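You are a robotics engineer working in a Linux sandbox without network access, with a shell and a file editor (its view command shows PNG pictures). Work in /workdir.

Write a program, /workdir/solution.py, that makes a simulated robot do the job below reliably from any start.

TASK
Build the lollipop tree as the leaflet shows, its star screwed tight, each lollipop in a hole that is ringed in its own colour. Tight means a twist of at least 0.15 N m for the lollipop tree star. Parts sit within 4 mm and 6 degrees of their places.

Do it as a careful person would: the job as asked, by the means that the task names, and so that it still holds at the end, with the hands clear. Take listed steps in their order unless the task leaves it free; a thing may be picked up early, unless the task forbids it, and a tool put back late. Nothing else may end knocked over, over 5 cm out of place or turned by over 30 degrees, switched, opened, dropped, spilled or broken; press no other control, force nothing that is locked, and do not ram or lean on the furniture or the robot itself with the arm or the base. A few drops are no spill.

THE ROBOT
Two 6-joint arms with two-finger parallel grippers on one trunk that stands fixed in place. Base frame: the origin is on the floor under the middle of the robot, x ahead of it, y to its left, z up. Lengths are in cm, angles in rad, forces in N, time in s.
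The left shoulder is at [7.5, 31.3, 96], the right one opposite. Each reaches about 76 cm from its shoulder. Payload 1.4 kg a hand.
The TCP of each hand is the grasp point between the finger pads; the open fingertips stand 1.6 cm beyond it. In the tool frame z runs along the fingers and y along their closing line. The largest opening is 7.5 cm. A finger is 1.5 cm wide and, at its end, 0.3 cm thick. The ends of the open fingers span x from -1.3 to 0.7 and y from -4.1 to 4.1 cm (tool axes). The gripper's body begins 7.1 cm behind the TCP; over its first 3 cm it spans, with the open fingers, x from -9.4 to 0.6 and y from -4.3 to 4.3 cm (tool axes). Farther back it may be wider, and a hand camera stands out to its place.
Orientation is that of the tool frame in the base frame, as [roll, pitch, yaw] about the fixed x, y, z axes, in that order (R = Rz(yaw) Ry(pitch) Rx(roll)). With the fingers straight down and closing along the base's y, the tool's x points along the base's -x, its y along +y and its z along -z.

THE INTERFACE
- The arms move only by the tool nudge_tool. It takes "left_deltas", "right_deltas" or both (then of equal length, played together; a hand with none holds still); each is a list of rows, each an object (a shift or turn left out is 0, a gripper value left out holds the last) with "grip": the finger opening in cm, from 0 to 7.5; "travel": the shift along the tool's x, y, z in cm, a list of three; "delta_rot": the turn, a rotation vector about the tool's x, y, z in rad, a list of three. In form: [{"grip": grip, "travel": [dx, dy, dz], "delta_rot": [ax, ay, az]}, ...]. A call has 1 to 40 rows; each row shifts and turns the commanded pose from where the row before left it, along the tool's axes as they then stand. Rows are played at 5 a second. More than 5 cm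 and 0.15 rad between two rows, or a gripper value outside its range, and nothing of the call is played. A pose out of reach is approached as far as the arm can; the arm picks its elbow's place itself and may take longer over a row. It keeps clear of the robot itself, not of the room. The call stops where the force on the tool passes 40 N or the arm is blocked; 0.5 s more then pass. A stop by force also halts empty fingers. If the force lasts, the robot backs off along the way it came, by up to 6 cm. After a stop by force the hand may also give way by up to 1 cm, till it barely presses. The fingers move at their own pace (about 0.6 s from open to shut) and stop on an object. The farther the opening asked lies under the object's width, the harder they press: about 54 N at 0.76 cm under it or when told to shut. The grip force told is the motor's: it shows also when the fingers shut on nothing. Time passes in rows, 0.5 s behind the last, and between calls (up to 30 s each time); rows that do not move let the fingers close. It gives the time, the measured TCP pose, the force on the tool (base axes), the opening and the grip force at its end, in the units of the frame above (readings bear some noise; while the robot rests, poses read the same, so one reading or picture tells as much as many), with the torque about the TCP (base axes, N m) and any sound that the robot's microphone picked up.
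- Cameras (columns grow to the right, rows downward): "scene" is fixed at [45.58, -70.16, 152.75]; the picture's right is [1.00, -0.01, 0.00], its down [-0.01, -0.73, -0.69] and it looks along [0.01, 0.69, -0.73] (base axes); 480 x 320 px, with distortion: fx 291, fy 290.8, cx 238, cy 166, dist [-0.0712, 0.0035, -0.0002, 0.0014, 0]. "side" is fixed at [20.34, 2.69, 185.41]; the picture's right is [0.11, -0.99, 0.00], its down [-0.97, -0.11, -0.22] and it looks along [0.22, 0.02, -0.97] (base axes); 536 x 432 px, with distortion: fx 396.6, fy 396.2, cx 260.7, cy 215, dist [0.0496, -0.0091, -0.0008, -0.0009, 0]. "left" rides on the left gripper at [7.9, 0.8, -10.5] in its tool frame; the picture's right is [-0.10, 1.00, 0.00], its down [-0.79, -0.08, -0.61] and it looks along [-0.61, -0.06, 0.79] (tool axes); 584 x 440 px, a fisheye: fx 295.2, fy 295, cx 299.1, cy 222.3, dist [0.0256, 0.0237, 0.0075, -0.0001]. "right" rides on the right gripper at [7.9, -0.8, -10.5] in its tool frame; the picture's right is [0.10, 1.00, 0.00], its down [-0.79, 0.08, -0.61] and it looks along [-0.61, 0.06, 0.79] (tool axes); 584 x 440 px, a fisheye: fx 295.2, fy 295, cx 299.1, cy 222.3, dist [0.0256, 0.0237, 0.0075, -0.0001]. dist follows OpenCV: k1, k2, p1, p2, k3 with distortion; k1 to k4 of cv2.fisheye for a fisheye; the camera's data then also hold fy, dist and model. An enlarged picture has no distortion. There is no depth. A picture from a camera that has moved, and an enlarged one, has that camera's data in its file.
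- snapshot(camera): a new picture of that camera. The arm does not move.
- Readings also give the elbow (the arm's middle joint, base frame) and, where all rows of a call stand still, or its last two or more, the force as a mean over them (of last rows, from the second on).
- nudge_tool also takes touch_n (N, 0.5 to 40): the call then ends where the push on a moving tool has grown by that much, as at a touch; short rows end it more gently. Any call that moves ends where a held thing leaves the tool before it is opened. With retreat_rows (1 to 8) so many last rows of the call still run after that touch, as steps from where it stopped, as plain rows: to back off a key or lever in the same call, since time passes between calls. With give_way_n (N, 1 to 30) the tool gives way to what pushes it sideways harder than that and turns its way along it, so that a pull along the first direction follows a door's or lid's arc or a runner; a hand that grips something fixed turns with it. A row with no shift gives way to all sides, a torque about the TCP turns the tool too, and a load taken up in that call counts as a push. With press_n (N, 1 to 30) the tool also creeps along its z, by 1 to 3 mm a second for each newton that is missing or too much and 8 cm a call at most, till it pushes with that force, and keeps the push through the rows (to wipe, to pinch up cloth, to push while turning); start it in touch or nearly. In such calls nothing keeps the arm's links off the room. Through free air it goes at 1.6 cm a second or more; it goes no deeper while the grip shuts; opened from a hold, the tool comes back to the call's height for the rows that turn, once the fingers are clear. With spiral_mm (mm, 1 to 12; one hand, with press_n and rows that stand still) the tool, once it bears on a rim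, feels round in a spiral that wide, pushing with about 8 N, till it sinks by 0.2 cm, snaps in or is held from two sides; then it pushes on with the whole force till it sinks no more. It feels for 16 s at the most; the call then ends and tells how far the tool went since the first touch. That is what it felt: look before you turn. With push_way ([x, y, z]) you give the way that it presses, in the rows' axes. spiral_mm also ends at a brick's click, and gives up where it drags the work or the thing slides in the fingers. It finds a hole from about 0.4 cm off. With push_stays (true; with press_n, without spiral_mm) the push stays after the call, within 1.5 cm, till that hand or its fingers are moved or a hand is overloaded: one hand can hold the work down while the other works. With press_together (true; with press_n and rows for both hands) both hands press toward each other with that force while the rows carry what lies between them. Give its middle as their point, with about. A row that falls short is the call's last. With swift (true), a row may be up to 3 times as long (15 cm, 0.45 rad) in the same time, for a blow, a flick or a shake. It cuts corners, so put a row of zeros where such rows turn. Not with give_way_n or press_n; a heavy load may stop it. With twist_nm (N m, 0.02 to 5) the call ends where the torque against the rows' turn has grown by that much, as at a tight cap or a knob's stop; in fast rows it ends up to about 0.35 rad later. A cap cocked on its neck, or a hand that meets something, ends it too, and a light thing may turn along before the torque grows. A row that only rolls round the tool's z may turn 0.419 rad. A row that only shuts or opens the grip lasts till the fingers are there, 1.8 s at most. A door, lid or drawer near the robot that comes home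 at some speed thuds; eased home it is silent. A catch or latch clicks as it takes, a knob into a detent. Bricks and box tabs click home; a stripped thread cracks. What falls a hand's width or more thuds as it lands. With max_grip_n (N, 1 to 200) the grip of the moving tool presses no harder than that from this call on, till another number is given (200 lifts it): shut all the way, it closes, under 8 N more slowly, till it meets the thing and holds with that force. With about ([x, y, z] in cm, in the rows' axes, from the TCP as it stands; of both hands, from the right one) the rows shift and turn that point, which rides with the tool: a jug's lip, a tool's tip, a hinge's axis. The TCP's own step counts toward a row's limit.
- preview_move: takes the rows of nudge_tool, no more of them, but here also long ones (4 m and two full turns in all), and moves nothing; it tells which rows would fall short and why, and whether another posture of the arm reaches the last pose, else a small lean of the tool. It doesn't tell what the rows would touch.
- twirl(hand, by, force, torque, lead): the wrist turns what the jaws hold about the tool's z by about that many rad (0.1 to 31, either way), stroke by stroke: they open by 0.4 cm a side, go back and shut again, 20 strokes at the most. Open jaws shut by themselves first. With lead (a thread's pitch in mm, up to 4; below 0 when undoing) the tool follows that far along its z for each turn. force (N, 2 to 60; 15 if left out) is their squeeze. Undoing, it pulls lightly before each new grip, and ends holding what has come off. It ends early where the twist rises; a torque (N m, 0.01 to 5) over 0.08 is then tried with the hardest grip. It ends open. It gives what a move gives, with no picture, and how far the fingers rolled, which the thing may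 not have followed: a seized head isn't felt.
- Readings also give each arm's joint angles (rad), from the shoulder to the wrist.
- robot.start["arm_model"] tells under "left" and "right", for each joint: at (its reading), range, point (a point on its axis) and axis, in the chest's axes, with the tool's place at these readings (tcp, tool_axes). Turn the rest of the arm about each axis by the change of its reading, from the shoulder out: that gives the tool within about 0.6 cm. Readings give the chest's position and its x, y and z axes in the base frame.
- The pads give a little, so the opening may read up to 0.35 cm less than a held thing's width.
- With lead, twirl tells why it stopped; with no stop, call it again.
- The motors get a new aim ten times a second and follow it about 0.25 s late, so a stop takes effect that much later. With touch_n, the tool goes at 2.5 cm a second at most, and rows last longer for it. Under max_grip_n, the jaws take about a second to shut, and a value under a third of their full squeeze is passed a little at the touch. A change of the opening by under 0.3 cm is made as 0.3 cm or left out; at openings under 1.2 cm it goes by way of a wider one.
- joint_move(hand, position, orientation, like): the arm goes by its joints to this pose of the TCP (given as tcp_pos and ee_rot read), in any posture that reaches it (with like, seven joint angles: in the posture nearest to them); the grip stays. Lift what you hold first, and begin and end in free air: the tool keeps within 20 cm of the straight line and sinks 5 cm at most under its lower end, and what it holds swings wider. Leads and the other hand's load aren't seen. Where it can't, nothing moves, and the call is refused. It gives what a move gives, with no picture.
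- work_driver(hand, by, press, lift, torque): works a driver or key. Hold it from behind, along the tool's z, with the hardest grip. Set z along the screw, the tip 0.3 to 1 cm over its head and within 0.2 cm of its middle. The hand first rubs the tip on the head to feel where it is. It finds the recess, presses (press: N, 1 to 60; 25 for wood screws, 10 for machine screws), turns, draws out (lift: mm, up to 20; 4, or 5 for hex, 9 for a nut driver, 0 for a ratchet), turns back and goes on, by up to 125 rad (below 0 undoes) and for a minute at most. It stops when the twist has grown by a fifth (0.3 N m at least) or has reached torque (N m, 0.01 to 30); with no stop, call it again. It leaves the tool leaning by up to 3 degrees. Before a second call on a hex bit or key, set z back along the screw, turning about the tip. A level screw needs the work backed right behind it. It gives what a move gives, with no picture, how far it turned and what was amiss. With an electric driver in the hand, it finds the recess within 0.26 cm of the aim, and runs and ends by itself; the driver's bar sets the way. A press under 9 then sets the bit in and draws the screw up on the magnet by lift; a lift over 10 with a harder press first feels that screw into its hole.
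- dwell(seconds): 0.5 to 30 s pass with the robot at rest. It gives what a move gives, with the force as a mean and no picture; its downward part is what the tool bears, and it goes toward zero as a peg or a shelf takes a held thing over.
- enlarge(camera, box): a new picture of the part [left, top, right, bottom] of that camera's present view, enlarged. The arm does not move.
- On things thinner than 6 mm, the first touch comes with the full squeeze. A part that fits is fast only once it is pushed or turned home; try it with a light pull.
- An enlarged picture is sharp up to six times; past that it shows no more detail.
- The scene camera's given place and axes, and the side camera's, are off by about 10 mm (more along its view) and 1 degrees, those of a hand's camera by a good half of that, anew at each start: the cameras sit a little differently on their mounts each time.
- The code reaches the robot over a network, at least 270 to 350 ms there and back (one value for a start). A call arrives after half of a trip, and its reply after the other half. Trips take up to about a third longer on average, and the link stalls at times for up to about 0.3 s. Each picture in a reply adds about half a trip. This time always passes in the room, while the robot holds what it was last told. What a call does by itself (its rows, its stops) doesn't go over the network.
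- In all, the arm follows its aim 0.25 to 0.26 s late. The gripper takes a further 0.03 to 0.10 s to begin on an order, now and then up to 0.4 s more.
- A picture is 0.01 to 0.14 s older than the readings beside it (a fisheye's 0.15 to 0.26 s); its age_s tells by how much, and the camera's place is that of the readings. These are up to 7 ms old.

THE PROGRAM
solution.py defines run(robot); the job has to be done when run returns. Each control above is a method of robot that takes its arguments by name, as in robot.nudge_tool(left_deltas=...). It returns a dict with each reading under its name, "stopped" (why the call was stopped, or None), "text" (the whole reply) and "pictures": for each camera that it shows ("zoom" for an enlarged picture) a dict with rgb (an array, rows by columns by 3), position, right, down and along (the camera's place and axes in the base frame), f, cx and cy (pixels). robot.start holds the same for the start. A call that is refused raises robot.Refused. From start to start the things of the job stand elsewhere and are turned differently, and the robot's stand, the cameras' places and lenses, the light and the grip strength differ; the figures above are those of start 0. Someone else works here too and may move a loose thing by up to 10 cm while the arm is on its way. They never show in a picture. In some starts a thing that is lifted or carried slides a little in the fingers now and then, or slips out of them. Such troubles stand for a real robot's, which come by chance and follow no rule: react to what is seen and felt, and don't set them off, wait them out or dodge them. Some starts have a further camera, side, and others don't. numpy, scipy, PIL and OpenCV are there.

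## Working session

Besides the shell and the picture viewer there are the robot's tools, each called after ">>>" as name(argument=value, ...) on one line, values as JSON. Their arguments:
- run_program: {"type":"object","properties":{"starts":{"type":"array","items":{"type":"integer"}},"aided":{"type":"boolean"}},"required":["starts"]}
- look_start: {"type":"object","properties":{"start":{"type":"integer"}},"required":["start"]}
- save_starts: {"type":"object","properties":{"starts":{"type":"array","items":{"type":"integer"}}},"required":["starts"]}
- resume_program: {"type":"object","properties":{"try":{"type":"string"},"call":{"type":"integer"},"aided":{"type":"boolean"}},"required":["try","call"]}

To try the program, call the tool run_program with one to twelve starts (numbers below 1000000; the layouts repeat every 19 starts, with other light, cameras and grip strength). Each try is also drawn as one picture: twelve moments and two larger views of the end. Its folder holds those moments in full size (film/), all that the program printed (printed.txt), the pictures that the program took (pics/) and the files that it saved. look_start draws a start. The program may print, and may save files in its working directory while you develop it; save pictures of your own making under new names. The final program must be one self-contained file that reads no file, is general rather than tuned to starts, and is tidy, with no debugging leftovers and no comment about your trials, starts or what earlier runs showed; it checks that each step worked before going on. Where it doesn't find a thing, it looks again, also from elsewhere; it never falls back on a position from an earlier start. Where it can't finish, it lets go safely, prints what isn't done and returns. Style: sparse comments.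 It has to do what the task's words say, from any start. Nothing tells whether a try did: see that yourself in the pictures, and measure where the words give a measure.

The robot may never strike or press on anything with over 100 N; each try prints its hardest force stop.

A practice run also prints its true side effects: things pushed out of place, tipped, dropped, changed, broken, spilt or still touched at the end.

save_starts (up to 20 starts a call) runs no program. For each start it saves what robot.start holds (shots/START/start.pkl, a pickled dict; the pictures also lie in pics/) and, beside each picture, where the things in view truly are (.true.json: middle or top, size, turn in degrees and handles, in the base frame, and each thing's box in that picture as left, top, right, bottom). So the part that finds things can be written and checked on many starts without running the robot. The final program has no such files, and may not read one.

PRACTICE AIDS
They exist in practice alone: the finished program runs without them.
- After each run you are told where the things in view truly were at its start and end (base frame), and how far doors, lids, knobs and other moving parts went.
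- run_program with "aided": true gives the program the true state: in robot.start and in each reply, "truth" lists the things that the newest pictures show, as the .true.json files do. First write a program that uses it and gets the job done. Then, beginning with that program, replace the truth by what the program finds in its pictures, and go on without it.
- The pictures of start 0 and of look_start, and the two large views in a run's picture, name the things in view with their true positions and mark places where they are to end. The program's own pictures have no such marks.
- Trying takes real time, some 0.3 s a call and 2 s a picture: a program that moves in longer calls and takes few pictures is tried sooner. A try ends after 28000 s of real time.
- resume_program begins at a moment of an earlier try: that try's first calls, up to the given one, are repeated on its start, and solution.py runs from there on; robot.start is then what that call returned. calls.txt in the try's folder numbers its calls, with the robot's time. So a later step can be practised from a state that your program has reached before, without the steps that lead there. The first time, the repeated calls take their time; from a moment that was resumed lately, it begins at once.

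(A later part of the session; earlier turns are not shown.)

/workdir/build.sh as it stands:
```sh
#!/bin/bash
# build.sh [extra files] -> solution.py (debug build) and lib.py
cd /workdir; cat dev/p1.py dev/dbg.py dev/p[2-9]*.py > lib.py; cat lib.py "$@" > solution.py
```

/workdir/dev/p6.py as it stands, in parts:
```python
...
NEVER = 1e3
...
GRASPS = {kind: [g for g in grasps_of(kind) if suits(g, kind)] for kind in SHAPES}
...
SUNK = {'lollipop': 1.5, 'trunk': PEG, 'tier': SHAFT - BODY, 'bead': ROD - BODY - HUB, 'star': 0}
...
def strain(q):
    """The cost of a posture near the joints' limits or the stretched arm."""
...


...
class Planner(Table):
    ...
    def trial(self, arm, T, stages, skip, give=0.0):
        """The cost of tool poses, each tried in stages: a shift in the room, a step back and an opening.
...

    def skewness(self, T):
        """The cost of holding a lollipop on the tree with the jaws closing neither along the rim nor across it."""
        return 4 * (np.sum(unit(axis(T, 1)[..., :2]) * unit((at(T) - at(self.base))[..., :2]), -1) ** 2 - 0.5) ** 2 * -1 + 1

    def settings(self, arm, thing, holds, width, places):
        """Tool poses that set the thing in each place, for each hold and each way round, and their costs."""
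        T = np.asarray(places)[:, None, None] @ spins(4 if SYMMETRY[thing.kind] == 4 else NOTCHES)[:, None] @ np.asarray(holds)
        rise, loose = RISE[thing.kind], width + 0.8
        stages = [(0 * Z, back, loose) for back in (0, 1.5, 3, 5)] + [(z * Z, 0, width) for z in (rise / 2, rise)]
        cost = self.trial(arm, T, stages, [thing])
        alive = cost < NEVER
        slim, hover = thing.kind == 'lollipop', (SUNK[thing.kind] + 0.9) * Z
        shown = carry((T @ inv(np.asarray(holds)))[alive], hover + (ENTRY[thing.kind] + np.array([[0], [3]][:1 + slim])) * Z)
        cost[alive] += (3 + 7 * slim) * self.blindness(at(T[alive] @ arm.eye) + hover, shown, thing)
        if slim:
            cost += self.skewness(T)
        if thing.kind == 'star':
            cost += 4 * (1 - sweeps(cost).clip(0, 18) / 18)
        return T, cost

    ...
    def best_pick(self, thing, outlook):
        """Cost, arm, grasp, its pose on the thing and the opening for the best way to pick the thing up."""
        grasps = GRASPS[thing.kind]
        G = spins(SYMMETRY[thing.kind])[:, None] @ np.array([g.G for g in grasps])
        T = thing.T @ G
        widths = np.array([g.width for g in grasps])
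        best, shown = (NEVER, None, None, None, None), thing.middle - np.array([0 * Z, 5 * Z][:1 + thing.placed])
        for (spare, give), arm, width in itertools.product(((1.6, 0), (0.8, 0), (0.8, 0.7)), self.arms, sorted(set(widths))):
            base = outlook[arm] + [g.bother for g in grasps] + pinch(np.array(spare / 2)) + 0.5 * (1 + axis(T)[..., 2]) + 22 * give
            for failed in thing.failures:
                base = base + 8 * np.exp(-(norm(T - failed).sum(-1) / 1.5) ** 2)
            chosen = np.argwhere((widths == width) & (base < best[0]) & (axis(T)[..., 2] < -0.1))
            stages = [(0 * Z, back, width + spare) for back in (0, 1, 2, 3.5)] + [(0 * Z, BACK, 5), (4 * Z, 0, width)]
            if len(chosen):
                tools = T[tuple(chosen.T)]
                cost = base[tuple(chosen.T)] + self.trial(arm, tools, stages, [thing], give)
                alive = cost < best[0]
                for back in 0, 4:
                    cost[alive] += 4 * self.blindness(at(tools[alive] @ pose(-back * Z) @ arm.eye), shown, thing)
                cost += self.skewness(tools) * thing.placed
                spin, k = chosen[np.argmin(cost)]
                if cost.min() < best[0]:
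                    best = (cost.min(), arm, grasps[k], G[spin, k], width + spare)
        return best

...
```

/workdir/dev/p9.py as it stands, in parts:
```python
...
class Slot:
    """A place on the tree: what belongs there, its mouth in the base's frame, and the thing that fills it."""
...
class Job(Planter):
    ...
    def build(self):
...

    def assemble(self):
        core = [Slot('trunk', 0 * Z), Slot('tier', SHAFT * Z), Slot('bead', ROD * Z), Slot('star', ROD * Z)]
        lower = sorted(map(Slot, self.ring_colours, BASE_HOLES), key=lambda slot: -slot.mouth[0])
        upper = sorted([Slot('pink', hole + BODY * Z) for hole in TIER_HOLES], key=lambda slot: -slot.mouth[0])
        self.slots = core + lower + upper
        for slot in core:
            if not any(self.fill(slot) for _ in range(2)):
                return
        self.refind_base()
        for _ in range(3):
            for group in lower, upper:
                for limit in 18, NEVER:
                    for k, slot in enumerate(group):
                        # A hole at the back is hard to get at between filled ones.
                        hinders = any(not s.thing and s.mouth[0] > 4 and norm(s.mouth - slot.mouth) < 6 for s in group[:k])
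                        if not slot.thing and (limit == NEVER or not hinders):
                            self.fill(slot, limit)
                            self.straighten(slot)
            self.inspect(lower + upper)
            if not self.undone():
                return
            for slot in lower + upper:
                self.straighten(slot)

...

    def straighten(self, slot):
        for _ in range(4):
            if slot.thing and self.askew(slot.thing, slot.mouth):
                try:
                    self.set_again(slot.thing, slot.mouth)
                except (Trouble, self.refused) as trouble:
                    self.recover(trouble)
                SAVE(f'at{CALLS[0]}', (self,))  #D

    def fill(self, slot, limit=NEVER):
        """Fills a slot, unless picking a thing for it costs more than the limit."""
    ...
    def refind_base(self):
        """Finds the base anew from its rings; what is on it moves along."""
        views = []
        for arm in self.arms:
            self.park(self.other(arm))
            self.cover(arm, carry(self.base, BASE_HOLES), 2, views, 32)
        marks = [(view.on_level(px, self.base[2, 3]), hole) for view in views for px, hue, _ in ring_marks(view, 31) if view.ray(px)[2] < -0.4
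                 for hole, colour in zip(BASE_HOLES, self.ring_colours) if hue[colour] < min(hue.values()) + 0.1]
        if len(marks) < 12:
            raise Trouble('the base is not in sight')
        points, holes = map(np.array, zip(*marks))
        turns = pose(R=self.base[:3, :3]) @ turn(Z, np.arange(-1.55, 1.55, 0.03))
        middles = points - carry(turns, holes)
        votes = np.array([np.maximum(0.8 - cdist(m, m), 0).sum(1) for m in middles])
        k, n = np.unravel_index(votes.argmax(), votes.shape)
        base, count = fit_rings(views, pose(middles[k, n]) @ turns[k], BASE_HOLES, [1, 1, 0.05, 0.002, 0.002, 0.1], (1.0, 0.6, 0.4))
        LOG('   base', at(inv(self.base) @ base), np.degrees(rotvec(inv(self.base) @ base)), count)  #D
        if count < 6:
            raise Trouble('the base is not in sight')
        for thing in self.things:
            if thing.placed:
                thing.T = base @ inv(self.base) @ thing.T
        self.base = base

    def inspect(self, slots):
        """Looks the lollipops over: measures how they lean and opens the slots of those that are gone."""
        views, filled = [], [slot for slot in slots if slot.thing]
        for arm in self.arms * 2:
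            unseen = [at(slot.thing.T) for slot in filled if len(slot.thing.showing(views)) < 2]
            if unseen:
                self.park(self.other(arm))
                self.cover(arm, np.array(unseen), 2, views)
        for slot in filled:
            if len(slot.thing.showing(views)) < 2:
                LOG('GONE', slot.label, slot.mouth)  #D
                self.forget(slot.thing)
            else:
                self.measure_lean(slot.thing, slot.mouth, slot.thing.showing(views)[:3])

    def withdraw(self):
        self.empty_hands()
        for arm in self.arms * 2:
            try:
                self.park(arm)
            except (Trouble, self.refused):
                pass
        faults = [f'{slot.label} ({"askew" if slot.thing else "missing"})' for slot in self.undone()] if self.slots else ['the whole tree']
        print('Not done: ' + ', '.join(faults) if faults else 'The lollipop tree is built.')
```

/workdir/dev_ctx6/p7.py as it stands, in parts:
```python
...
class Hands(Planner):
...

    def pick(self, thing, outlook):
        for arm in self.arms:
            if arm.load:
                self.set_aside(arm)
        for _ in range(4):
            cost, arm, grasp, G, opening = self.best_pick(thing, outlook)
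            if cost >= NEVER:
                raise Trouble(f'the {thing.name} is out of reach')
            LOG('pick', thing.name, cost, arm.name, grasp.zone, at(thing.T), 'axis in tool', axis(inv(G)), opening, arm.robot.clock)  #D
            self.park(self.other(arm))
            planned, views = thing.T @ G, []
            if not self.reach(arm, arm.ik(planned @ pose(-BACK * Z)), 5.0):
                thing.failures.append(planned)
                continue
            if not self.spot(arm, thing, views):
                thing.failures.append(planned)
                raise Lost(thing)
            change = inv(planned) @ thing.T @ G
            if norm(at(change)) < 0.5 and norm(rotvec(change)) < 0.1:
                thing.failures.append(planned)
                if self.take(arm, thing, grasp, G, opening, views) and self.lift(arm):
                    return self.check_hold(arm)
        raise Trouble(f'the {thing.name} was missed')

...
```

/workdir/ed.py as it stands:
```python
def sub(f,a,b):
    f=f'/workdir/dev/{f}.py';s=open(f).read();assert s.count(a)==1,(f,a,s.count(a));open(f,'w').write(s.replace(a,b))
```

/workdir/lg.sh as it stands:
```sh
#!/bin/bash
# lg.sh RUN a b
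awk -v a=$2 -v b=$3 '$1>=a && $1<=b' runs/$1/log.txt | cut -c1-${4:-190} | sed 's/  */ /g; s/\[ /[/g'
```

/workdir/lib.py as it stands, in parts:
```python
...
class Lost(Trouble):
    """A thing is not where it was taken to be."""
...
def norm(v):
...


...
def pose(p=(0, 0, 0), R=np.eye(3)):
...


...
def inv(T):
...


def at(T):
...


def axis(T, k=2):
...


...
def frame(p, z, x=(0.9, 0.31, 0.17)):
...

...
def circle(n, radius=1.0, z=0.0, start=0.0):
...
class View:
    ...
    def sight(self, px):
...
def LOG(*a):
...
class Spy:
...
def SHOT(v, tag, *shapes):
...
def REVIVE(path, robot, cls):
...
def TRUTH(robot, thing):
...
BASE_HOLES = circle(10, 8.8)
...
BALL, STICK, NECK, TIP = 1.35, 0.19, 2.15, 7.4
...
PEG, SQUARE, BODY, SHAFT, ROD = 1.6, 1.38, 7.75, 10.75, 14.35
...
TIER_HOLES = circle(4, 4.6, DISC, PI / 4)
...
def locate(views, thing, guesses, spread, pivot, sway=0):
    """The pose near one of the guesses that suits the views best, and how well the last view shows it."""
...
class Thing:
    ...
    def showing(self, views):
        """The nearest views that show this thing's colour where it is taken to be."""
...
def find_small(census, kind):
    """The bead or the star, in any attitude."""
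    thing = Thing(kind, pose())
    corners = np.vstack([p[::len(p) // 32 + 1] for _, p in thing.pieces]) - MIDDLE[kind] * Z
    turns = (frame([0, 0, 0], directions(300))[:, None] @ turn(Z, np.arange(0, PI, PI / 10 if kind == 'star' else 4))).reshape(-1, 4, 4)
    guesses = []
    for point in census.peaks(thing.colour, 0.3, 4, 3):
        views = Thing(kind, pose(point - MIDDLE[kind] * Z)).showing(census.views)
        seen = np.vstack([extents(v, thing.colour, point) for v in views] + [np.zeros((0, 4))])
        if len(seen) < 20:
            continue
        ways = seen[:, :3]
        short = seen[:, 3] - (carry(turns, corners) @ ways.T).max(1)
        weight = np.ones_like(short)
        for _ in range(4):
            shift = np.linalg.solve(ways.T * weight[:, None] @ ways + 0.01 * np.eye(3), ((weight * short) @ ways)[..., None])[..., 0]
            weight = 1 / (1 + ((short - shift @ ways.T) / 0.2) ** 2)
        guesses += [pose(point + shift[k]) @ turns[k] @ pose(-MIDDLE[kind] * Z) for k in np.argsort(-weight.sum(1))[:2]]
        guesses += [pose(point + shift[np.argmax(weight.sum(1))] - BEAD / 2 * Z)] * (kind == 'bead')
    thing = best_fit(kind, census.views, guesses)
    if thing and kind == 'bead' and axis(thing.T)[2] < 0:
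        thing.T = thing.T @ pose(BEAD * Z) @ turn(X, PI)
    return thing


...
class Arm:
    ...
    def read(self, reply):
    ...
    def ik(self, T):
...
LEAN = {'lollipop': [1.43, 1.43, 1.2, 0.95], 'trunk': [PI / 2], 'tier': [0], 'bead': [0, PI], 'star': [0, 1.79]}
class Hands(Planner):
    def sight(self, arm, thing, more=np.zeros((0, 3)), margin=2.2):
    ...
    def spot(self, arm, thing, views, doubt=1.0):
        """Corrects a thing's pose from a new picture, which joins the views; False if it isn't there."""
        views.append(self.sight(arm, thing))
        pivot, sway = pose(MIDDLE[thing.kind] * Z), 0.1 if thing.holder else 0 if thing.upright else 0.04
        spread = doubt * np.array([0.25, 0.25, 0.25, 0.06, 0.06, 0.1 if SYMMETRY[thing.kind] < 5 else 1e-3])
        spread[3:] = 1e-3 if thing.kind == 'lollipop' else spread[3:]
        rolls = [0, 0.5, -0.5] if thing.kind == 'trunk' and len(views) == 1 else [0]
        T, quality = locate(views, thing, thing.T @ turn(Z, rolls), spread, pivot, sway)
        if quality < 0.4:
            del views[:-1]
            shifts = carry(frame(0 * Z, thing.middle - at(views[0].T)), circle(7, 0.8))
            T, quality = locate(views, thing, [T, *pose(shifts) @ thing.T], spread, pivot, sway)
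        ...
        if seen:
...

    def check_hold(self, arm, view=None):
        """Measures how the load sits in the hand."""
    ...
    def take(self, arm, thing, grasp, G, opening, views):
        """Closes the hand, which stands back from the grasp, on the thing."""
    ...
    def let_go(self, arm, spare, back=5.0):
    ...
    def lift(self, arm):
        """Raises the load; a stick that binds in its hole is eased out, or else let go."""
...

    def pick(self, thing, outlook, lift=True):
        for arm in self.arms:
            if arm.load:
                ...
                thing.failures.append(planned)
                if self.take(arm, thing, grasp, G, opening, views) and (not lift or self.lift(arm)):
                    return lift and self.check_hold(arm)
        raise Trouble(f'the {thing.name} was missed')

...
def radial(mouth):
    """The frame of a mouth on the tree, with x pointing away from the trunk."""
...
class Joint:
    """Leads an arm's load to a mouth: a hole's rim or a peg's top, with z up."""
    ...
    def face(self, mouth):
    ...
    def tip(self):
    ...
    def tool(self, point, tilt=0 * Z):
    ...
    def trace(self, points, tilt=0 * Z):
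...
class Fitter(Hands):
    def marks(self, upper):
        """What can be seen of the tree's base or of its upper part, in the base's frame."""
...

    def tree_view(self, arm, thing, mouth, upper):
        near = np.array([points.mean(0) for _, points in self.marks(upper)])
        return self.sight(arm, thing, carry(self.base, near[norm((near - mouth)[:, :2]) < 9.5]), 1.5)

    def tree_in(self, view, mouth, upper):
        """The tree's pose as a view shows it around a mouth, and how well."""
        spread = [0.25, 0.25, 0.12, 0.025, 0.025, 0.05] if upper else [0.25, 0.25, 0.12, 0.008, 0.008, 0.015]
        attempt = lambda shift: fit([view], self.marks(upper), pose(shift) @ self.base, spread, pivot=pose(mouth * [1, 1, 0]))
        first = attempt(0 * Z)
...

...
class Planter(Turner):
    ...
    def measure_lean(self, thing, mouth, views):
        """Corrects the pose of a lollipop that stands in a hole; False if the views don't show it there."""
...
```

```bash
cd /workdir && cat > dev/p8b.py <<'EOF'


# ---------------------------------------------------------------- the lollipops

LEANING, ASKEW = 0.07, 0.3


class Planter(Turner):
    """A loose stick tilts least when it leans along or across the rim of the tree; between these ways it topples farther."""

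    def standing(self, thing, mouth, view=None, arm=None):
        """The frame of a hole and a lollipop's pose in it, as a view or an arm's camera shows them; or None."""
        upper = mouth[2] > 0
        view = view or self.tree_view(arm, thing, mouth, upper, 13)
        tree, certain = self.tree_in(view, mouth, upper, 2)
        hole = tree @ radial(mouth)
        guesses = np.array([at(inv(hole) @ thing.T) * [1, 1, 0]] if thing.holder else [0 * Z, *circle(4, 0.7)])
        doubt = 0.2 if thing.holder else 0.5
        T, quality = locate([view], thing, hole @ pose(guesses + (TIP - 1.6 + 0.12 * upper) * Z), [doubt, doubt, 0.03] + [1e-3] * 3, pose())
        ball = at(inv(hole) @ T)
        LOG('   ball', ball, 'from', at(inv(hole) @ thing.T), 'q', quality); SHOT(view, 'ball', (thing.pieces, T), (self.marks(upper), tree))  #D
        if certain > 0.2 and quality > 0.42 and norm(ball[:2]) < 1.3:
            return hole, frame(ball, ball + 0.9 * Z)
        return None

    def release(self, joint, mouth):
        """Lets go of a lollipop so that it leans squarely in its hole, and measures how it stands."""
        arm, thing = joint.arm, joint.thing
        if seen := self.standing(thing, mouth, arm=arm):
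            thing.T = seen[0] @ seen[1]
            arm.hold = inv(thing.T) @ arm.T
            joint.face(seen[0])
        sides = circle(4) @ (inv(joint.mouth) @ joint.hole)[:3, :3].T
        bottom, tilts, spares = joint.tip[2] * Z, LEANING * np.cross(Z, sides), (1.6, 1.2, 0.8)
        tools = np.array([joint.tool(bottom, tilt) for tilt in tilts])
        cost = np.array([self.trial(arm, tools, [(0 * Z, back, arm.width + spare) for back in (0, 1.5, 3, 5)], [thing], 0.2) - spare for spare in spares])
        # The upper tier rocks a little toward the hand, which would tip a stick that leans along its rim.
        cost += np.array([0, 3, 0, 3] if mouth[2] > 0 else [0, 0.6, 0.4, 0.6]) + self.random.uniform(0, 0.5, 4)
        n, k = np.unravel_index(cost.argmin(), cost.shape)
        joint.trace([bottom + 0.1 * Z] * 2 + [bottom + 0.08 * sides[k] + 0.15 * joint.down] * 2, tilts[k])
        LOG('   release', k, spares[n], cost[n], 'closing', axis(inv(joint.hole) @ arm.T, 1), 'ball', at(inv(joint.hole) @ thing.T), 'axis', np.degrees(axis(inv(joint.hole) @ thing.T)[:2]))  #D
        self.let_go(arm, spares[n])
        seen = self.standing(thing, mouth, arm=arm)
        if not seen and not self.spot(arm, thing, [], 2):
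            raise Lost(thing)
        thing.T = self.base @ radial(mouth) @ (seen[1] if seen else pose((TIP - SUNK['lollipop']) * Z))
        LOG('   LEAN', thing.name, seen and at(seen[1]), 'truth', TRUTH(arm.robot, thing), arm.robot.clock)  #D

    def askew(self, thing, mouth):
        return np.abs(at(inv(self.base @ radial(mouth)) @ thing.T)[:2]).min() > ASKEW

    def set_again(self, thing, mouth):
        """Takes hold of a lollipop in its hole and lets it go anew."""
        before, thing.failures = at(thing.T), []
        self.pick(thing, dict.fromkeys(self.arms, np.array([g.finish for g in GRASPS['lollipop']])))
        arm = thing.holder
        try:
            self.release(Joint(arm, pose(at(thing.T) - before) @ self.base @ radial(mouth)), mouth)
        finally:
            if arm.load:
                self.let_go(arm, 0.8)
EOF
python - <<'EOF'
from ed import sub
sub('p7', "def pick(self, thing, outlook, lift=True):\n", 'def pick(self, thing, outlook):\n        """Takes a thing and lifts it, unless it stands on the tree."""\n')
sub('p7', '''                if self.take(arm, thing, grasp, G, opening, views) and (not lift or self.lift(arm)):
                    return lift and self.check_hold(arm)
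''', '''                if self.take(arm, thing, grasp, G, opening, views) and (thing.placed or self.lift(arm)):
                    if not thing.placed:
                        self.check_hold(arm)
                    return
''')
sub('p7', '''            del views[:-1]
''', '''            views[:] = [self.sight(arm, thing)]
''')
sub('p8', '''    def tree_view(self, arm, thing, mouth, upper):''', '''    def tree_view(self, arm, thing, mouth, upper, radius=9.5):''')
sub('p8', '''[:, :2]) < 9.5]), 1.5)''', '''[:, :2]) < radius]), 1.5)''')
sub('p8', '''def tree_in(self, view, mouth, upper):''', '''def tree_in(self, view, mouth, upper, doubt=1):''')
sub('p8', '''        spread = [0.25, 0.25, 0.12, 0.025, 0.025, 0.05] if upper else [0.25, 0.25, 0.12, 0.008, 0.008, 0.015]
''', '''        spread = doubt * np.array([0.25, 0.25, 0.12, 0.025, 0.025, 0.05] if upper else [0.25, 0.25, 0.12, 0.008, 0.008, 0.015])
''')
s=open('dev/p6.py').read()
a,b=s.index('    def skewness'),s.index('    def settings(self')
open('dev/p6.py','w').write(s[:a]+s[b:])
sub('p6','''        if slim:
            cost += self.skewness(T)
''','')
sub('p6','''                cost += self.skewness(tools) * thing.placed
''','''                if thing.placed:
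                    cost += strain(arm.ik(frame(at(thing.T), Z, axis(thing.T, 0)) @ G[tuple(chosen.T)]))
''')
s=open('dev/p9.py').read()
a,b=s.index('        for _ in range(3):\n            for group in lower, upper'),s.index('    def straighten')
s=s[:a]+'''        for group in lower, lower + upper:
            for _ in range(4):
                self.plant(group)
                self.inspect(group)
                if not self.undone(group):
                    break
                for slot in group:
                    self.straighten(slot)

    def plant(self, slots):
        """Fills the open slots, first those whose lollipops are easy to pick."""
        for limit in 18, NEVER:
            for k, slot in enumerate(slots):
                # A hole at the back is hard to get at between filled ones.
                hinders = any(not s.thing and s.mouth[0] > 4 and norm(s.mouth - slot.mouth) < 6 for s in slots[:k])
                if not slot.thing and (limit == NEVER or not hinders) and self.fill(slot, limit) and not slot.mouth[2]:
                    self.straighten(slot)

    def undone(self, slots):
        return [slot for slot in slots if not slot.thing or slot.kind == 'lollipop' and self.askew(slot.thing, slot.mouth)]

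'''+s[b:]
open('dev/p9.py','w').write(s)
sub('p9','self.undone()]','self.undone(self.slots)]')
sub('p9','''            else:
                self.measure_lean(slot.thing, slot.mouth, slot.thing.showing(views)[:3])
''','''                continue
            seen = [self.standing(slot.thing, slot.mouth, view) for view in slot.thing.showing(views)[:3]]
            if any(seen):
                ball = np.median([at(s[1]) for s in seen if s], 0)
                slot.thing.T = self.base @ radial(slot.mouth) @ frame(ball, ball + 0.9 * Z)
                LOG('   SEEN', slot.label, slot.mouth, ball, 'truth', TRUTH(self.arms[0].robot, slot.thing))  #D
''')
EOF
cat > dev/e9.py <<'EOF'


def run(robot):
    robot = Spy(robot)  #D
    job = Job(robot)
    try:
        job.build()
    except (Trouble, robot.Refused) as trouble:
        print('Stopped:', trouble)
    job.withdraw()
EOF
cat > dev/e1.py <<'EOF'
def run(robot):
    t=REVIVE('/workdir/runs/033_start5/at187.pkl',robot,Job)
    lower=sorted(map(Slot,t.ring_colours,BASE_HOLES),key=lambda slot:-slot.mouth[0])
    upper = sorted([Slot('pink', hole + BODY * Z) for hole in TIER_HOLES], key=lambda slot: -slot.mouth[0])
    t.slots=lower[:1]+upper[:1]
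    t.plant(t.slots)
    for slot in t.slots: t.set_again(slot.thing,slot.mouth)
    t.inspect(t.slots)
    t.withdraw()
EOF
./build.sh dev/e1.py; python -c "import solution"
```

```text
(no output)
```

>>> resume_program(try="033_start5", call=187, aided=true)

```text
start 5: the program ran to its end; ended at 488 s after 108 calls; force stops 0; side effects: none; picture: runs/048_start5/film.png
truly, at the start (base frame, cm): lollipop tree trunk middle [65.4, 37.8, 75.5], turned -87.0 degrees; lollipop tree upper tier middle [32.7, 43.0, 76.4], turned 37.0 degrees; lollipop tree bead middle [33.0, -11.0, 76.2], turned -90.0 degrees; red ball lollipop middle [51.4, 43.4, 79.3], turned -90.0 degrees; orange ball lollipop middle [47.0, -32.6, 76.2], turned -90.0 degrees; green ball lollipop middle [31.0, -31.3, 76.2], turned -1.0 degrees; blue ball lollipop middle [37.1, 30.9, 76.2], turned 76.0 degrees; purple ball lollipop middle [52.2, -31.6, 76.2], turned 85.0 degrees; red ball lollipop middle [63.8, 26.7, 75.3], turned 144.0 degrees; orange ball lollipop middle [44.4, 31.4, 79.3], turned -90.0 degrees; green ball lollipop middle [39.6, -31.6, 76.2], turned 136.0 degrees; blue ball lollipop middle [45.8, 43.5, 76.2], turned -140.0 degrees; purple ball lollipop middle [57.5, 25.7, 75.3], turned 98.0 degrees; pink ball lollipop middle [44.6, -11.5, 79.3], turned -90.0 degrees; pink ball lollipop middle [47.8, 48.9, 75.3], turned 169.0 degrees; pink ball lollipop middle [51.4, -11.4, 79.3], turned -90.0 degrees
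truly, at the end (base frame, cm): lollipop tree trunk middle [43.5, 7.0, 83.6], turned -90.0 degrees; lollipop tree upper tier middle [43.5, 7.0, 86.5], turned 0.0 degrees; lollipop tree bead middle [33.0, -11.0, 76.2], turned -90.0 degrees; red ball lollipop middle [52.5, 7.0, 80.0], turned -177.0 degrees; orange ball lollipop middle [47.0, -32.6, 76.2], turned -90.0 degrees; green ball lollipop middle [31.0, -31.3, 76.2], turned -1.0 degrees; blue ball lollipop middle [37.1, 30.9, 76.2], turned 76.0 degrees; purple ball lollipop middle [52.2, -31.6, 76.2], turned 85.0 degrees; red ball lollipop middle [63.8, 26.7, 75.3], turned 145.0 degrees; orange ball lollipop middle [44.4, 31.4, 79.3], turned -90.0 degrees; green ball lollipop middle [39.6, -31.6, 76.2], turned 136.0 degrees; blue ball lollipop middle [45.8, 43.5, 76.2], turned -140.0 degrees; purple ball lollipop middle [57.5, 25.7, 75.3], turned 98.0 degrees; pink ball lollipop middle [47.0, 10.1, 89.7], turned -86.0 degrees; pink ball lollipop middle [47.8, 48.9, 75.3], turned 169.0 degrees; pink ball lollipop middle [51.4, -11.4, 79.3], turned -90.0 degrees
The lollipop tree is built.
```

```bash
cd /workdir; grep -E "pick|release|LEAN|ball \[|SEEN|TROUBLE|FILLED|OPEN|cut|GONE" runs/048_start5/log.txt | cut -c1-190
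```

```text
0 pick red lollipop 2.48 left ball [48.64 45.54 83.13] axis in tool [-0.13 -0.64 -0.75] 4.22 0
25    ball [0.11 0.03 5.8 ] from [0.09 0.09 5.96] q 0.72
26    release 2 1.6 [ 0.41 -0.45 -0.55 -0.24] closing [ 0.22  0.74 -0.63] ball [-0.5   0.12  5.68] axis [-3.54  0.59]
29    ball [-0.52  0.14  5.8 ] from [-0.43  0.08  5.63] q 0.77
29    LEAN red lollipop [-0.52  0.14  5.8 ] truth ([52.0, 7.1, 80.0], 5, -177.0) 366.3
29 FILLED red [8.8 0.  0. ] 366.3
29 pick pink lollipop 1.85 left ball [44.89 -9.45 83.3 ] axis in tool [-0.15 -0.5  -0.85] 4.22 366.3
51    ball [-0.06  0.07  5.92] from [0.01 0.04 5.82] q 0.73
52    release 0 1.6 [-1.22  1.44 -1.21  1.8 ] closing [ 0.2   0.82 -0.53] ball [0.51 0.09 5.92] axis [4.14 0.31]
55    ball [ 0.51 -0.45  5.93] from [0.5  0.03 5.9 ] q 0.88
55    LEAN pink lollipop [ 0.51 -0.45  5.93] truth ([47.1, 10.3, 89.7], 7, -86.0) 403.0
55 FILLED pink [3.25 3.25 9.6 ] 403.0
55 pick red lollipop 4.15 left ball [51.02  9.52 83.84] axis in tool [-0.   -0.64 -0.77] 4.22 403.0
59 pick red lollipop 2.8 left ball [51.51  9.64 84.03] axis in tool [-0.13 -0.64 -0.75] 4.22 407.7
70    ball [-0.52  0.14  5.8 ] from [-0.45  0.17  5.76] q 0.31
71    release 0 1.6 [-0.85 -0.68 -0.69 -0.68] closing [ 0.11  0.75 -0.65] ball [ 0.57 -0.13  5.87] axis [3.62 0.17]
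74    ball [ 0.48 -0.13  5.8 ] from [ 0.51 -0.17  5.68] q 0.82
74    LEAN red lollipop [ 0.48 -0.13  5.8 ] truth ([52.5, 7.0, 80.0], 3, -177.0) 428.5
74 pick pink lollipop 1.31 left ball [46.51 12.45 93.57] axis in tool [-0.34  0.   -0.94] 4.22 428.5
86    ball [ 0.15 -0.53  5.92] from [ 0.13 -0.56  5.98] q 0.57
87    release 2 1.6 [-1.25  1.7  -1.45  1.82] closing [0.94 0.33 0.06] ball [-0.5  -0.05  5.9 ] axis [-4.    0.32]
90    ball [ 0.24 -0.52  5.92] from [-0.06 -0.06  5.79] q 0.86
90    LEAN pink lollipop [ 0.24 -0.52  5.92] truth ([47.0, 10.1, 89.7], 5, -86.0) 450.6
106    ball [ 0.44 -0.06  5.8 ] from [ 0.46 -0.19  5.71] q 0.64
106    ball [ 0.44 -0.02  5.8 ] from [ 0.5  -0.14  5.71] q 0.77
106    ball [ 0.35 -0.06  5.8 ] from [ 0.52 -0.25  5.73] q 0.75
106    SEEN red [8.8 0.  0. ] [ 0.44 -0.06  5.8 ] truth ([52.5, 7.0, 80.0], 4, -177.0)
106    ball [ 0.24 -0.5   5.92] from [ 0.25 -0.47  5.78] q 0.91
106    ball [ 0.17 -0.57  5.92] from [ 0.22 -0.58  5.77] q 0.82
106    ball [ 0.19 -0.51  5.92] from [ 0.2  -0.61  5.83] q 0.87
106    SEEN pink [3.25 3.25 9.6 ] [ 0.19 -0.51  5.92] truth ([47.0, 10.1, 89.7], 5, -86.0)
```

```bash
cd /workdir && ./lg.sh 048_start5 44 55 170; ./lg.sh 048_start5 77 90 170; python sh.py 048_start5 51-55,86-90 400 4
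```

```text
46 to [0.18 -0. 0.9 ] tip [0.17 0.01 1.03] tilt [-0.09 0.04 0.06] F [-0.5 -0.6 1.3]
47 evidence 6.29 0.83
47 hold pink lollipop [0.04 0.13 1. ] [-0.17 -0.52 -0.84] moved [0.05 0.1 0.13] 0.83 q 0.67
47 tree [0.02 0.04 0.11] [-0.24 -0.2 0.18] q 0.87
48 to [0. 0. 0.3] tip [0.01 0.01 0.51] tilt [0.29 -0.15 0. ] F [1.3 -0.2 0.7]
49 trace [-0.17 -0.06 -1. ] tip [-0.14 -0.01 -0.78] tilt [0.16 0.05 -0.03] F [-2.3 0.9 -0.7]
50 trace [-0.03 0.02 -1.7 ] tip [-0. 0.08 -1.6 ] tilt [0.01 -0.15 0.11] F [-5.3 0.4 -1.9]
51 tree [0.02 0.1 0.09] [-0.21 -0.22 0.81] q 0.88
51 ball [-0.06 0.07 5.92] from [0.01 0.04 5.82] q 0.73
52 trace [0.08 0. -1.63] tip [-0. 0.05 -1.46] tilt [1.04 4.02 -0.06] F [-1.7 -0.2 0.3]
52 release 0 1.6 [-1.22 1.44 -1.21 1.8 ] closing [0.2 0.82 -0.53] ball [0.51 0.09 5.92] axis [4.14 0.31]
55 tree [-0.02 0.15 0.1 ] [-0.16 -0.19 0.92] q 0.89
55 ball [0.51 -0.45 5.93] from [0.5 0.03 5.9 ] q 0.88
55 LEAN pink lollipop [0.51 -0.45 5.93] truth ([47.1, 10.3, 89.7], 7, -86.0) 403.0
55 FILLED pink [3.25 3.25 9.6 ] 403.0
55 pick red lollipop 4.15 left ball [51.02 9.52 83.84] axis in tool [-0. -0.64 -0.77] 4.22 403.0
77 spot pink lollipop [0.11 0.04 0.09] [0. -0. -0.] q 0.91
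79 spot pink lollipop [0.01 0.02 0.01] [0. -0. 0.] q 0.91
84 take left ball off [-0.02 -0.09 -0. ] [0.43 -0.38 -0.07]
85 width 2.58 2.62 52.2
86 tree [0.11 0.14 0.05] [-2.55 1.68 0.69] q 0.91
86 ball [0.15 -0.53 5.92] from [0.13 -0.56 5.98] q 0.57
87 trace [-0.07 0.05 -1.61] tip [-0.02 -0.09 -1.48] tilt [-1.66 -3.66 -0.06] F [1.9 -0.3 1.1]
87 release 2 1.6 [-1.25 1.7 -1.45 1.82] closing [0.94 0.33 0.06] ball [-0.5 -0.05 5.9 ] axis [-4. 0.32]
90 tree [0.02 0.06 0.18] [-0.14 -0.33 0.33] q 0.92
90 ball [0.24 -0.52 5.92] from [-0.06 -0.06 5.79] q 0.86
90 LEAN pink lollipop [0.24 -0.52 5.92] truth ([47.0, 10.1, 89.7], 5, -86.0) 450.6
```

View /workdir/a.png

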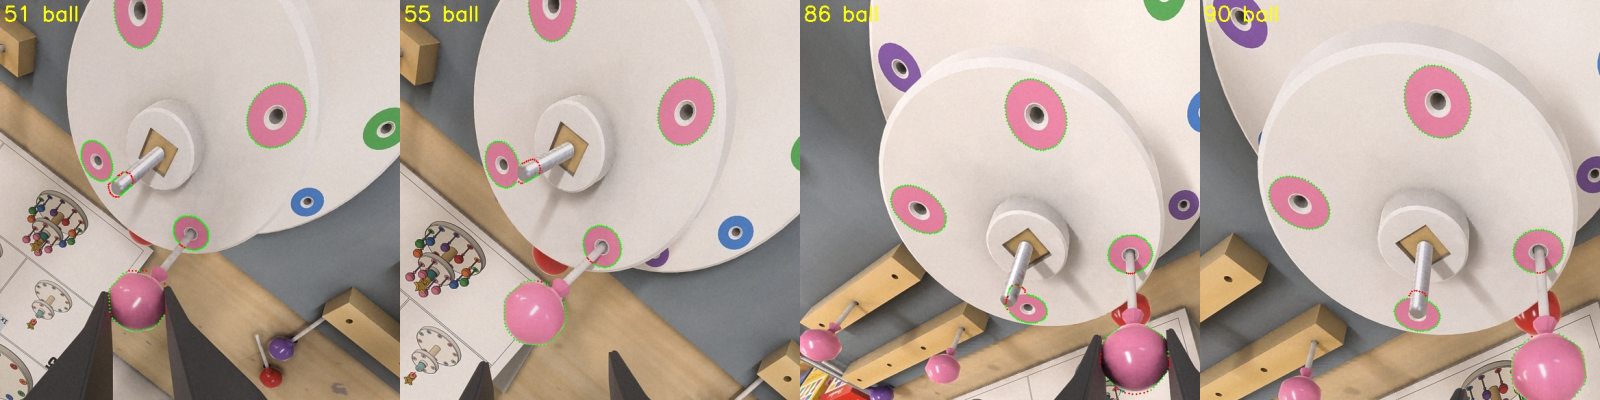

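```bash
cd /workdir && python - <<'EOF'
from ed import sub
sub('p8b','''        arm, thing = joint.arm, joint.thing
        if seen := self.standing(thing, mouth, arm=arm):
            thing.T = seen[0] @ seen[1]
            arm.hold = inv(thing.T) @ arm.T
            joint.face(seen[0])
''','''        arm, thing, upper = joint.arm, joint.thing, mouth[2] > 0
        if seen := self.standing(thing, mouth, arm=arm):
            thing.T = seen[0] @ seen[1]
            arm.hold = inv(thing.T) @ arm.T
            tree = seen[0] @ inv(radial(mouth))
            # The upper tier rocks under the hand, so the stick is set for the tier at rest and across its rim.
            joint.face(frame(at(tree), axis(self.base if upper else tree), axis(tree, 0)) @ radial(mouth))
''')
sub('p8b','bottom, tilts, spares = joint.tip[2] * Z,','bottom, tilts, spares = -DEPTH[upper] * Z,')
sub('p8b','''        # The upper tier rocks a little toward the hand, which would tip a stick that leans along its rim.
        cost += np.array([0, 3, 0, 3] if mouth[2] > 0 else''','''        cost += np.array([0.8, 3, 0, 3] if upper else''')
sub('p8b','''+ 0.15 * joint.down]''','''+ (0.05 if upper else 0.15) * joint.down]''')
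sub('p8b','(TIP - 1.6 + 0.12 * upper)','(TIP - DEPTH[upper])')
sub('p8b','''LEANING, ASKEW = 0.07, 0.3
''','''LEANING, ASKEW = 0.07, 0.3
DEPTH = {False: 1.6, True: 1.48}
''')
EOF
./build.sh dev/e9.py; python -c "import solution"
```

```text
(no output)
```

>>> run_program(starts=[1,6,9,16], aided=true)

```text
start 1: the program ran to its end; ended at 2650 s after 1518 calls; force stops 1, the hardest at 40 N; side effects: none; picture: runs/049_start1/film.png
truly, at the start (base frame, cm): lollipop tree trunk middle [23.0, 31.3, 82.0], turned 64.0 degrees; lollipop tree upper tier middle [32.5, 38.0, 76.4], turned -90.0 degrees; lollipop tree bead middle [33.0, -11.0, 76.2], turned -90.0 degrees; red ball lollipop middle [47.7, 42.3, 76.2], turned -8.0 degrees; orange ball lollipop middle [51.6, -17.4, 79.3], turned -90.0 degrees; green ball lollipop middle [44.4, -23.6, 79.3], turned -90.0 degrees; blue ball lollipop middle [39.5, 25.4, 76.2], turned 0.0 degrees; purple ball lollipop middle [38.2, -32.6, 76.2], turned 22.0 degrees; red ball lollipop middle [69.5, 17.5, 74.9], turned 8.0 degrees; orange ball lollipop middle [42.1, 38.7, 76.2], turned 166.0 degrees; green ball lollipop middle [51.6, -29.4, 79.3], turned -90.0 degrees; blue ball lollipop middle [34.6, 48.2, 75.3], turned -178.0 degrees; purple ball lollipop middle [41.4, 49.4, 76.2], turned -76.0 degrees; pink ball lollipop middle [54.2, -36.4, 75.3], turned 85.0 degrees; pink ball lollipop middle [49.1, 47.6, 76.2], turned -118.0 degrees; pink ball lollipop middle [51.4, -11.4, 79.3], turned -90.0 degrees
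truly, at the end (base frame, cm): lollipop tree trunk middle [43.5, 7.0, 83.6], turned 178.0 degrees; lollipop tree upper tier middle [43.5, 6.9, 86.5], turned 178.0 degrees; lollipop tree bead middle [43.5, 6.9, 89.4], turned -47.0 degrees; red ball lollipop middle [52.7, 7.0, 80.0], turned -67.0 degrees; orange ball lollipop middle [51.0, 1.7, 80.0], turned -52.0 degrees; green ball lollipop middle [46.2, -1.7, 80.0], turned -55.0 degrees; blue ball lollipop middle [46.2, 15.7, 80.0], turned 24.0 degrees; purple ball lollipop middle [50.8, 12.4, 80.0], turned -109.0 degrees; red ball lollipop middle [34.4, 7.0, 80.0], turned 32.0 degrees; orange ball lollipop middle [36.1, 12.4, 80.0], turned 17.0 degrees; green ball lollipop middle [40.7, 15.7, 80.0], turned -63.0 degrees; blue ball lollipop middle [40.7, -1.7, 80.0], turned -147.0 degrees; purple ball lollipop middle [36.0, 1.6, 80.0], turned -31.0 degrees; pink ball lollipop middle [40.4, 4.1, 89.7], turned 66.0 degrees; pink ball lollipop middle [40.7, 10.0, 89.7], turned 66.0 degrees; pink ball lollipop middle [46.5, 10.2, 89.7], turned -108.0 degrees
The lollipop tree is built.

start 6: the program ran to its end; ended at 381 s after 224 calls; force stops 0; side effects: none; picture: runs/049_start6/film.png
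truly, at the start (base frame, cm): lollipop tree trunk middle [33.9, 25.9, 82.9], turned 59.0 degrees; lollipop tree upper tier middle [22.1, 42.3, 76.4], turned -171.0 degrees; lollipop tree bead middle [28.0, -11.0, 76.2], turned -90.0 degrees; red ball lollipop middle [43.0, 48.9, 76.2], turned 60.0 degrees; orange ball lollipop middle [43.5, -35.3, 75.3], turned 19.0 degrees; green ball lollipop middle [28.4, -32.0, 76.2], turned -20.0 degrees; blue ball lollipop middle [26.5, 28.9, 76.2], turned -59.0 degrees; purple ball lollipop middle [46.6, -23.4, 79.3], turned -90.0 degrees; red ball lollipop middle [46.8, 23.8, 77.3], turned -10.0 degrees; orange ball lollipop middle [40.2, 29.9, 78.0], turned 61.0 degrees; green ball lollipop middle [50.2, -35.5, 76.2], turned -152.0 degrees; blue ball lollipop middle [44.1, 35.6, 75.8], turned -9.0 degrees; purple ball lollipop middle [40.6, 42.0, 76.2], turned 91.0 degrees; pink ball lollipop middle [39.6, -11.5, 79.3], turned -90.0 degrees; pink ball lollipop middle [35.3, 50.4, 76.2], turned -69.0 degrees; pink ball lollipop middle [34.5, -35.1, 76.2], turned -113.0 degrees
truly, at the end (base frame, cm): lollipop tree trunk middle [38.5, 7.0, 83.6], turned 0.0 degrees; lollipop tree upper tier middle [38.5, 6.9, 86.5], turned 90.0 degrees; lollipop tree bead middle [38.6, 6.9, 89.4], turned -77.0 degrees; red ball lollipop middle [43.0, 48.9, 76.2], turned 60.0 degrees; orange ball lollipop middle [43.5, -35.3, 75.3], turned 19.0 degrees; green ball lollipop middle [28.4, -32.0, 76.2], turned -20.0 degrees; blue ball lollipop middle [26.5, 28.9, 76.2], turned -59.0 degrees; purple ball lollipop middle [46.6, -23.4, 79.3], turned -90.0 degrees; red ball lollipop middle [46.8, 23.8, 77.3], turned -10.0 degrees; orange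 ball lollipop middle [40.2, 29.9, 78.0], turned 61.0 degrees; green ball lollipop middle [50.2, -35.5, 76.2], turned -152.0 degrees; blue ball lollipop middle [44.1, 35.6, 75.8], turned -9.0 degrees; purple ball lollipop middle [40.6, 42.0, 76.2], turned 92.0 degrees; pink ball lollipop middle [39.6, -11.5, 79.3], turned -90.0 degrees; pink ball lollipop middle [35.3, 50.4, 76.2], turned -69.0 degrees; pink ball lollipop middle [34.5, -35.1, 76.2], turned -113.0 degrees
Not done: star (missing), red (missing), purple (missing), orange (missing), blue (missing), green (missing), green (missing), blue (missing), orange (missing), purple (missing), red (missing), pink (missing), pink (missing), pink (missing), pink (missing)

start 9: the program ran to its end; ended at 2938 s after 1810 calls; force stops 0; side effects: none; picture: runs/049_start9/film.png
truly, at the start (base frame, cm): lollipop tree trunk middle [23.0, 20.5, 82.0], turned 106.0 degrees; lollipop tree upper tier middle [34.0, 33.2, 76.4], turned 164.0 degrees; lollipop tree bead middle [33.0, -16.0, 76.2], turned -90.0 degrees; red ball lollipop middle [45.0, 46.7, 75.3], turned 171.0 degrees; orange ball lollipop middle [51.6, -22.4, 79.3], turned -90.0 degrees; green ball lollipop middle [43.7, -37.5, 76.2], turned 87.0 degrees; blue ball lollipop middle [38.7, 21.4, 76.2], turned 9.0 degrees; purple ball lollipop middle [49.4, -39.3, 75.3], turned 1.0 degrees; red ball lollipop middle [54.7, 21.1, 76.2], turned 17.0 degrees; orange ball lollipop middle [44.4, 26.4, 79.3], turned -90.0 degrees; green ball lollipop middle [54.7, -37.2, 75.3], turned 82.0 degrees; blue ball lollipop middle [51.6, 26.4, 79.3], turned -90.0 degrees; purple ball lollipop middle [44.6, 32.6, 79.3], turned -90.0 degrees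; pink ball lollipop middle [44.6, -16.5, 79.3], turned -90.0 degrees; pink ball lollipop middle [54.4, 60.8, 74.9], turned 175.0 degrees; pink ball lollipop middle [51.4, -16.4, 79.3], turned -90.0 degrees
truly, at the end (base frame, cm): lollipop tree trunk middle [43.5, 2.0, 83.6], turned 91.0 degrees; lollipop tree upper tier middle [43.5, 2.0, 86.5], turned 89.0 degrees; lollipop tree bead middle [43.6, 2.1, 89.4], turned -75.0 degrees; red ball lollipop middle [52.3, 2.3, 80.0], turned 0.0 degrees; orange ball lollipop middle [50.9, -3.3, 80.0], turned -51.0 degrees; green ball lollipop middle [40.6, 10.6, 80.0], turned -116.0 degrees; blue ball lollipop middle [41.0, -6.9, 80.0], turned 94.0 degrees; purple ball lollipop middle [36.3, -3.6, 80.0], turned 115.0 degrees; red ball lollipop middle [34.4, 1.8, 80.0], turned 82.0 degrees; orange ball lollipop middle [36.1, 7.3, 80.0], turned -127.0 degrees; green ball lollipop middle [46.3, -6.7, 80.0], turned -143.0 degrees; blue ball lollipop middle [46.0, 10.8, 80.0], turned -95.0 degrees; purple ball lollipop middle [50.9, 7.4, 80.0], turned -123.0 degrees; pink ball lollipop middle [46.8, 4.7, 89.7], turned -113.0 degrees; pink ball lollipop middle [40.3, -0.7, 89.7], turned 31.0 degrees; pink ball lollipop middle [46.5, -1.0, 89.7], turned -69.0 degrees
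The lollipop tree is built.

start 16: the program ran to its end; ended at 757 s after 456 calls; force stops 0; side effects: none; picture: runs/049_start16/film.png
truly, at the start (base frame, cm): lollipop tree trunk middle [33.0, 20.0, 83.0], turned -90.0 degrees; lollipop tree upper tier middle [33.2, 31.4, 76.4], turned -38.0 degrees; lollipop tree bead middle [33.0, -16.0, 76.2], turned -90.0 degrees; red ball lollipop middle [45.7, 42.0, 76.2], turned -23.0 degrees; orange ball lollipop middle [51.6, -22.4, 79.3], turned -90.0 degrees; green ball lollipop middle [42.3, -37.0, 76.2], turned 88.0 degrees; blue ball lollipop middle [53.4, 45.7, 75.3], turned 127.0 degrees; purple ball lollipop middle [51.6, -28.4, 79.3], turned -90.0 degrees; red ball lollipop middle [60.6, 21.8, 75.3], turned -29.0 degrees; orange ball lollipop middle [44.4, 26.4, 79.3], turned -90.0 degrees; green ball lollipop middle [42.4, -41.3, 76.2], turned -145.0 degrees; blue ball lollipop middle [40.0, 46.2, 75.3], turned -90.0 degrees; purple ball lollipop middle [50.6, 40.8, 76.2], turned 127.0 degrees; pink ball lollipop middle [44.6, -16.5, 79.3], turned -90.0 degrees; pink ball lollipop middle [35.2, 43.7, 76.2], turned 91.0 degrees; pink ball lollipop middle [51.4, -16.4, 79.3], turned -90.0 degrees
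truly, at the end (base frame, cm): lollipop tree trunk middle [23.6, -3.5, 78.9], turned 160.0 degrees; lollipop tree upper tier middle [24.7, -1.1, 80.6], turned -96.0 degrees; lollipop tree bead middle [25.8, 1.2, 82.1], turned -177.0 degrees; red ball lollipop middle [45.7, 42.0, 76.2], turned -23.0 degrees; orange ball lollipop middle [51.6, -22.3, 79.3], turned -89.0 degrees; green ball lollipop middle [42.3, -37.0, 76.2], turned 88.0 degrees; blue ball lollipop middle [53.4, 45.7, 75.3], turned 127.0 degrees; purple ball lollipop middle [51.7, -28.3, 79.3], turned -90.0 degrees; red ball lollipop middle [60.6, 21.8, 75.3], turned -29.0 degrees; orange ball lollipop middle [44.3, 26.7, 79.3], turned -113.0 degrees; green ball lollipop middle [42.4, -41.3, 76.2], turned -145.0 degrees; blue ball lollipop middle [40.0, 46.2, 75.3], turned -90.0 degrees; purple ball lollipop middle [50.6, 40.8, 76.2], turned 128.0 degrees; pink ball lollipop middle [44.6, -16.5, 79.3], turned -90.0 degrees; pink ball lollipop middle [35.2, 43.7, 76.2], turned 91.0 degrees; pink ball lollipop middle [51.5, -16.5, 79.3], turned -90.0 degrees
Not done: star (missing), red (missing), purple (missing), orange (missing), blue (missing), green (missing), green (missing), blue (missing), orange (missing), purple (missing), red (missing), pink (missing), pink (missing), pink (missing), pink (missing)
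```

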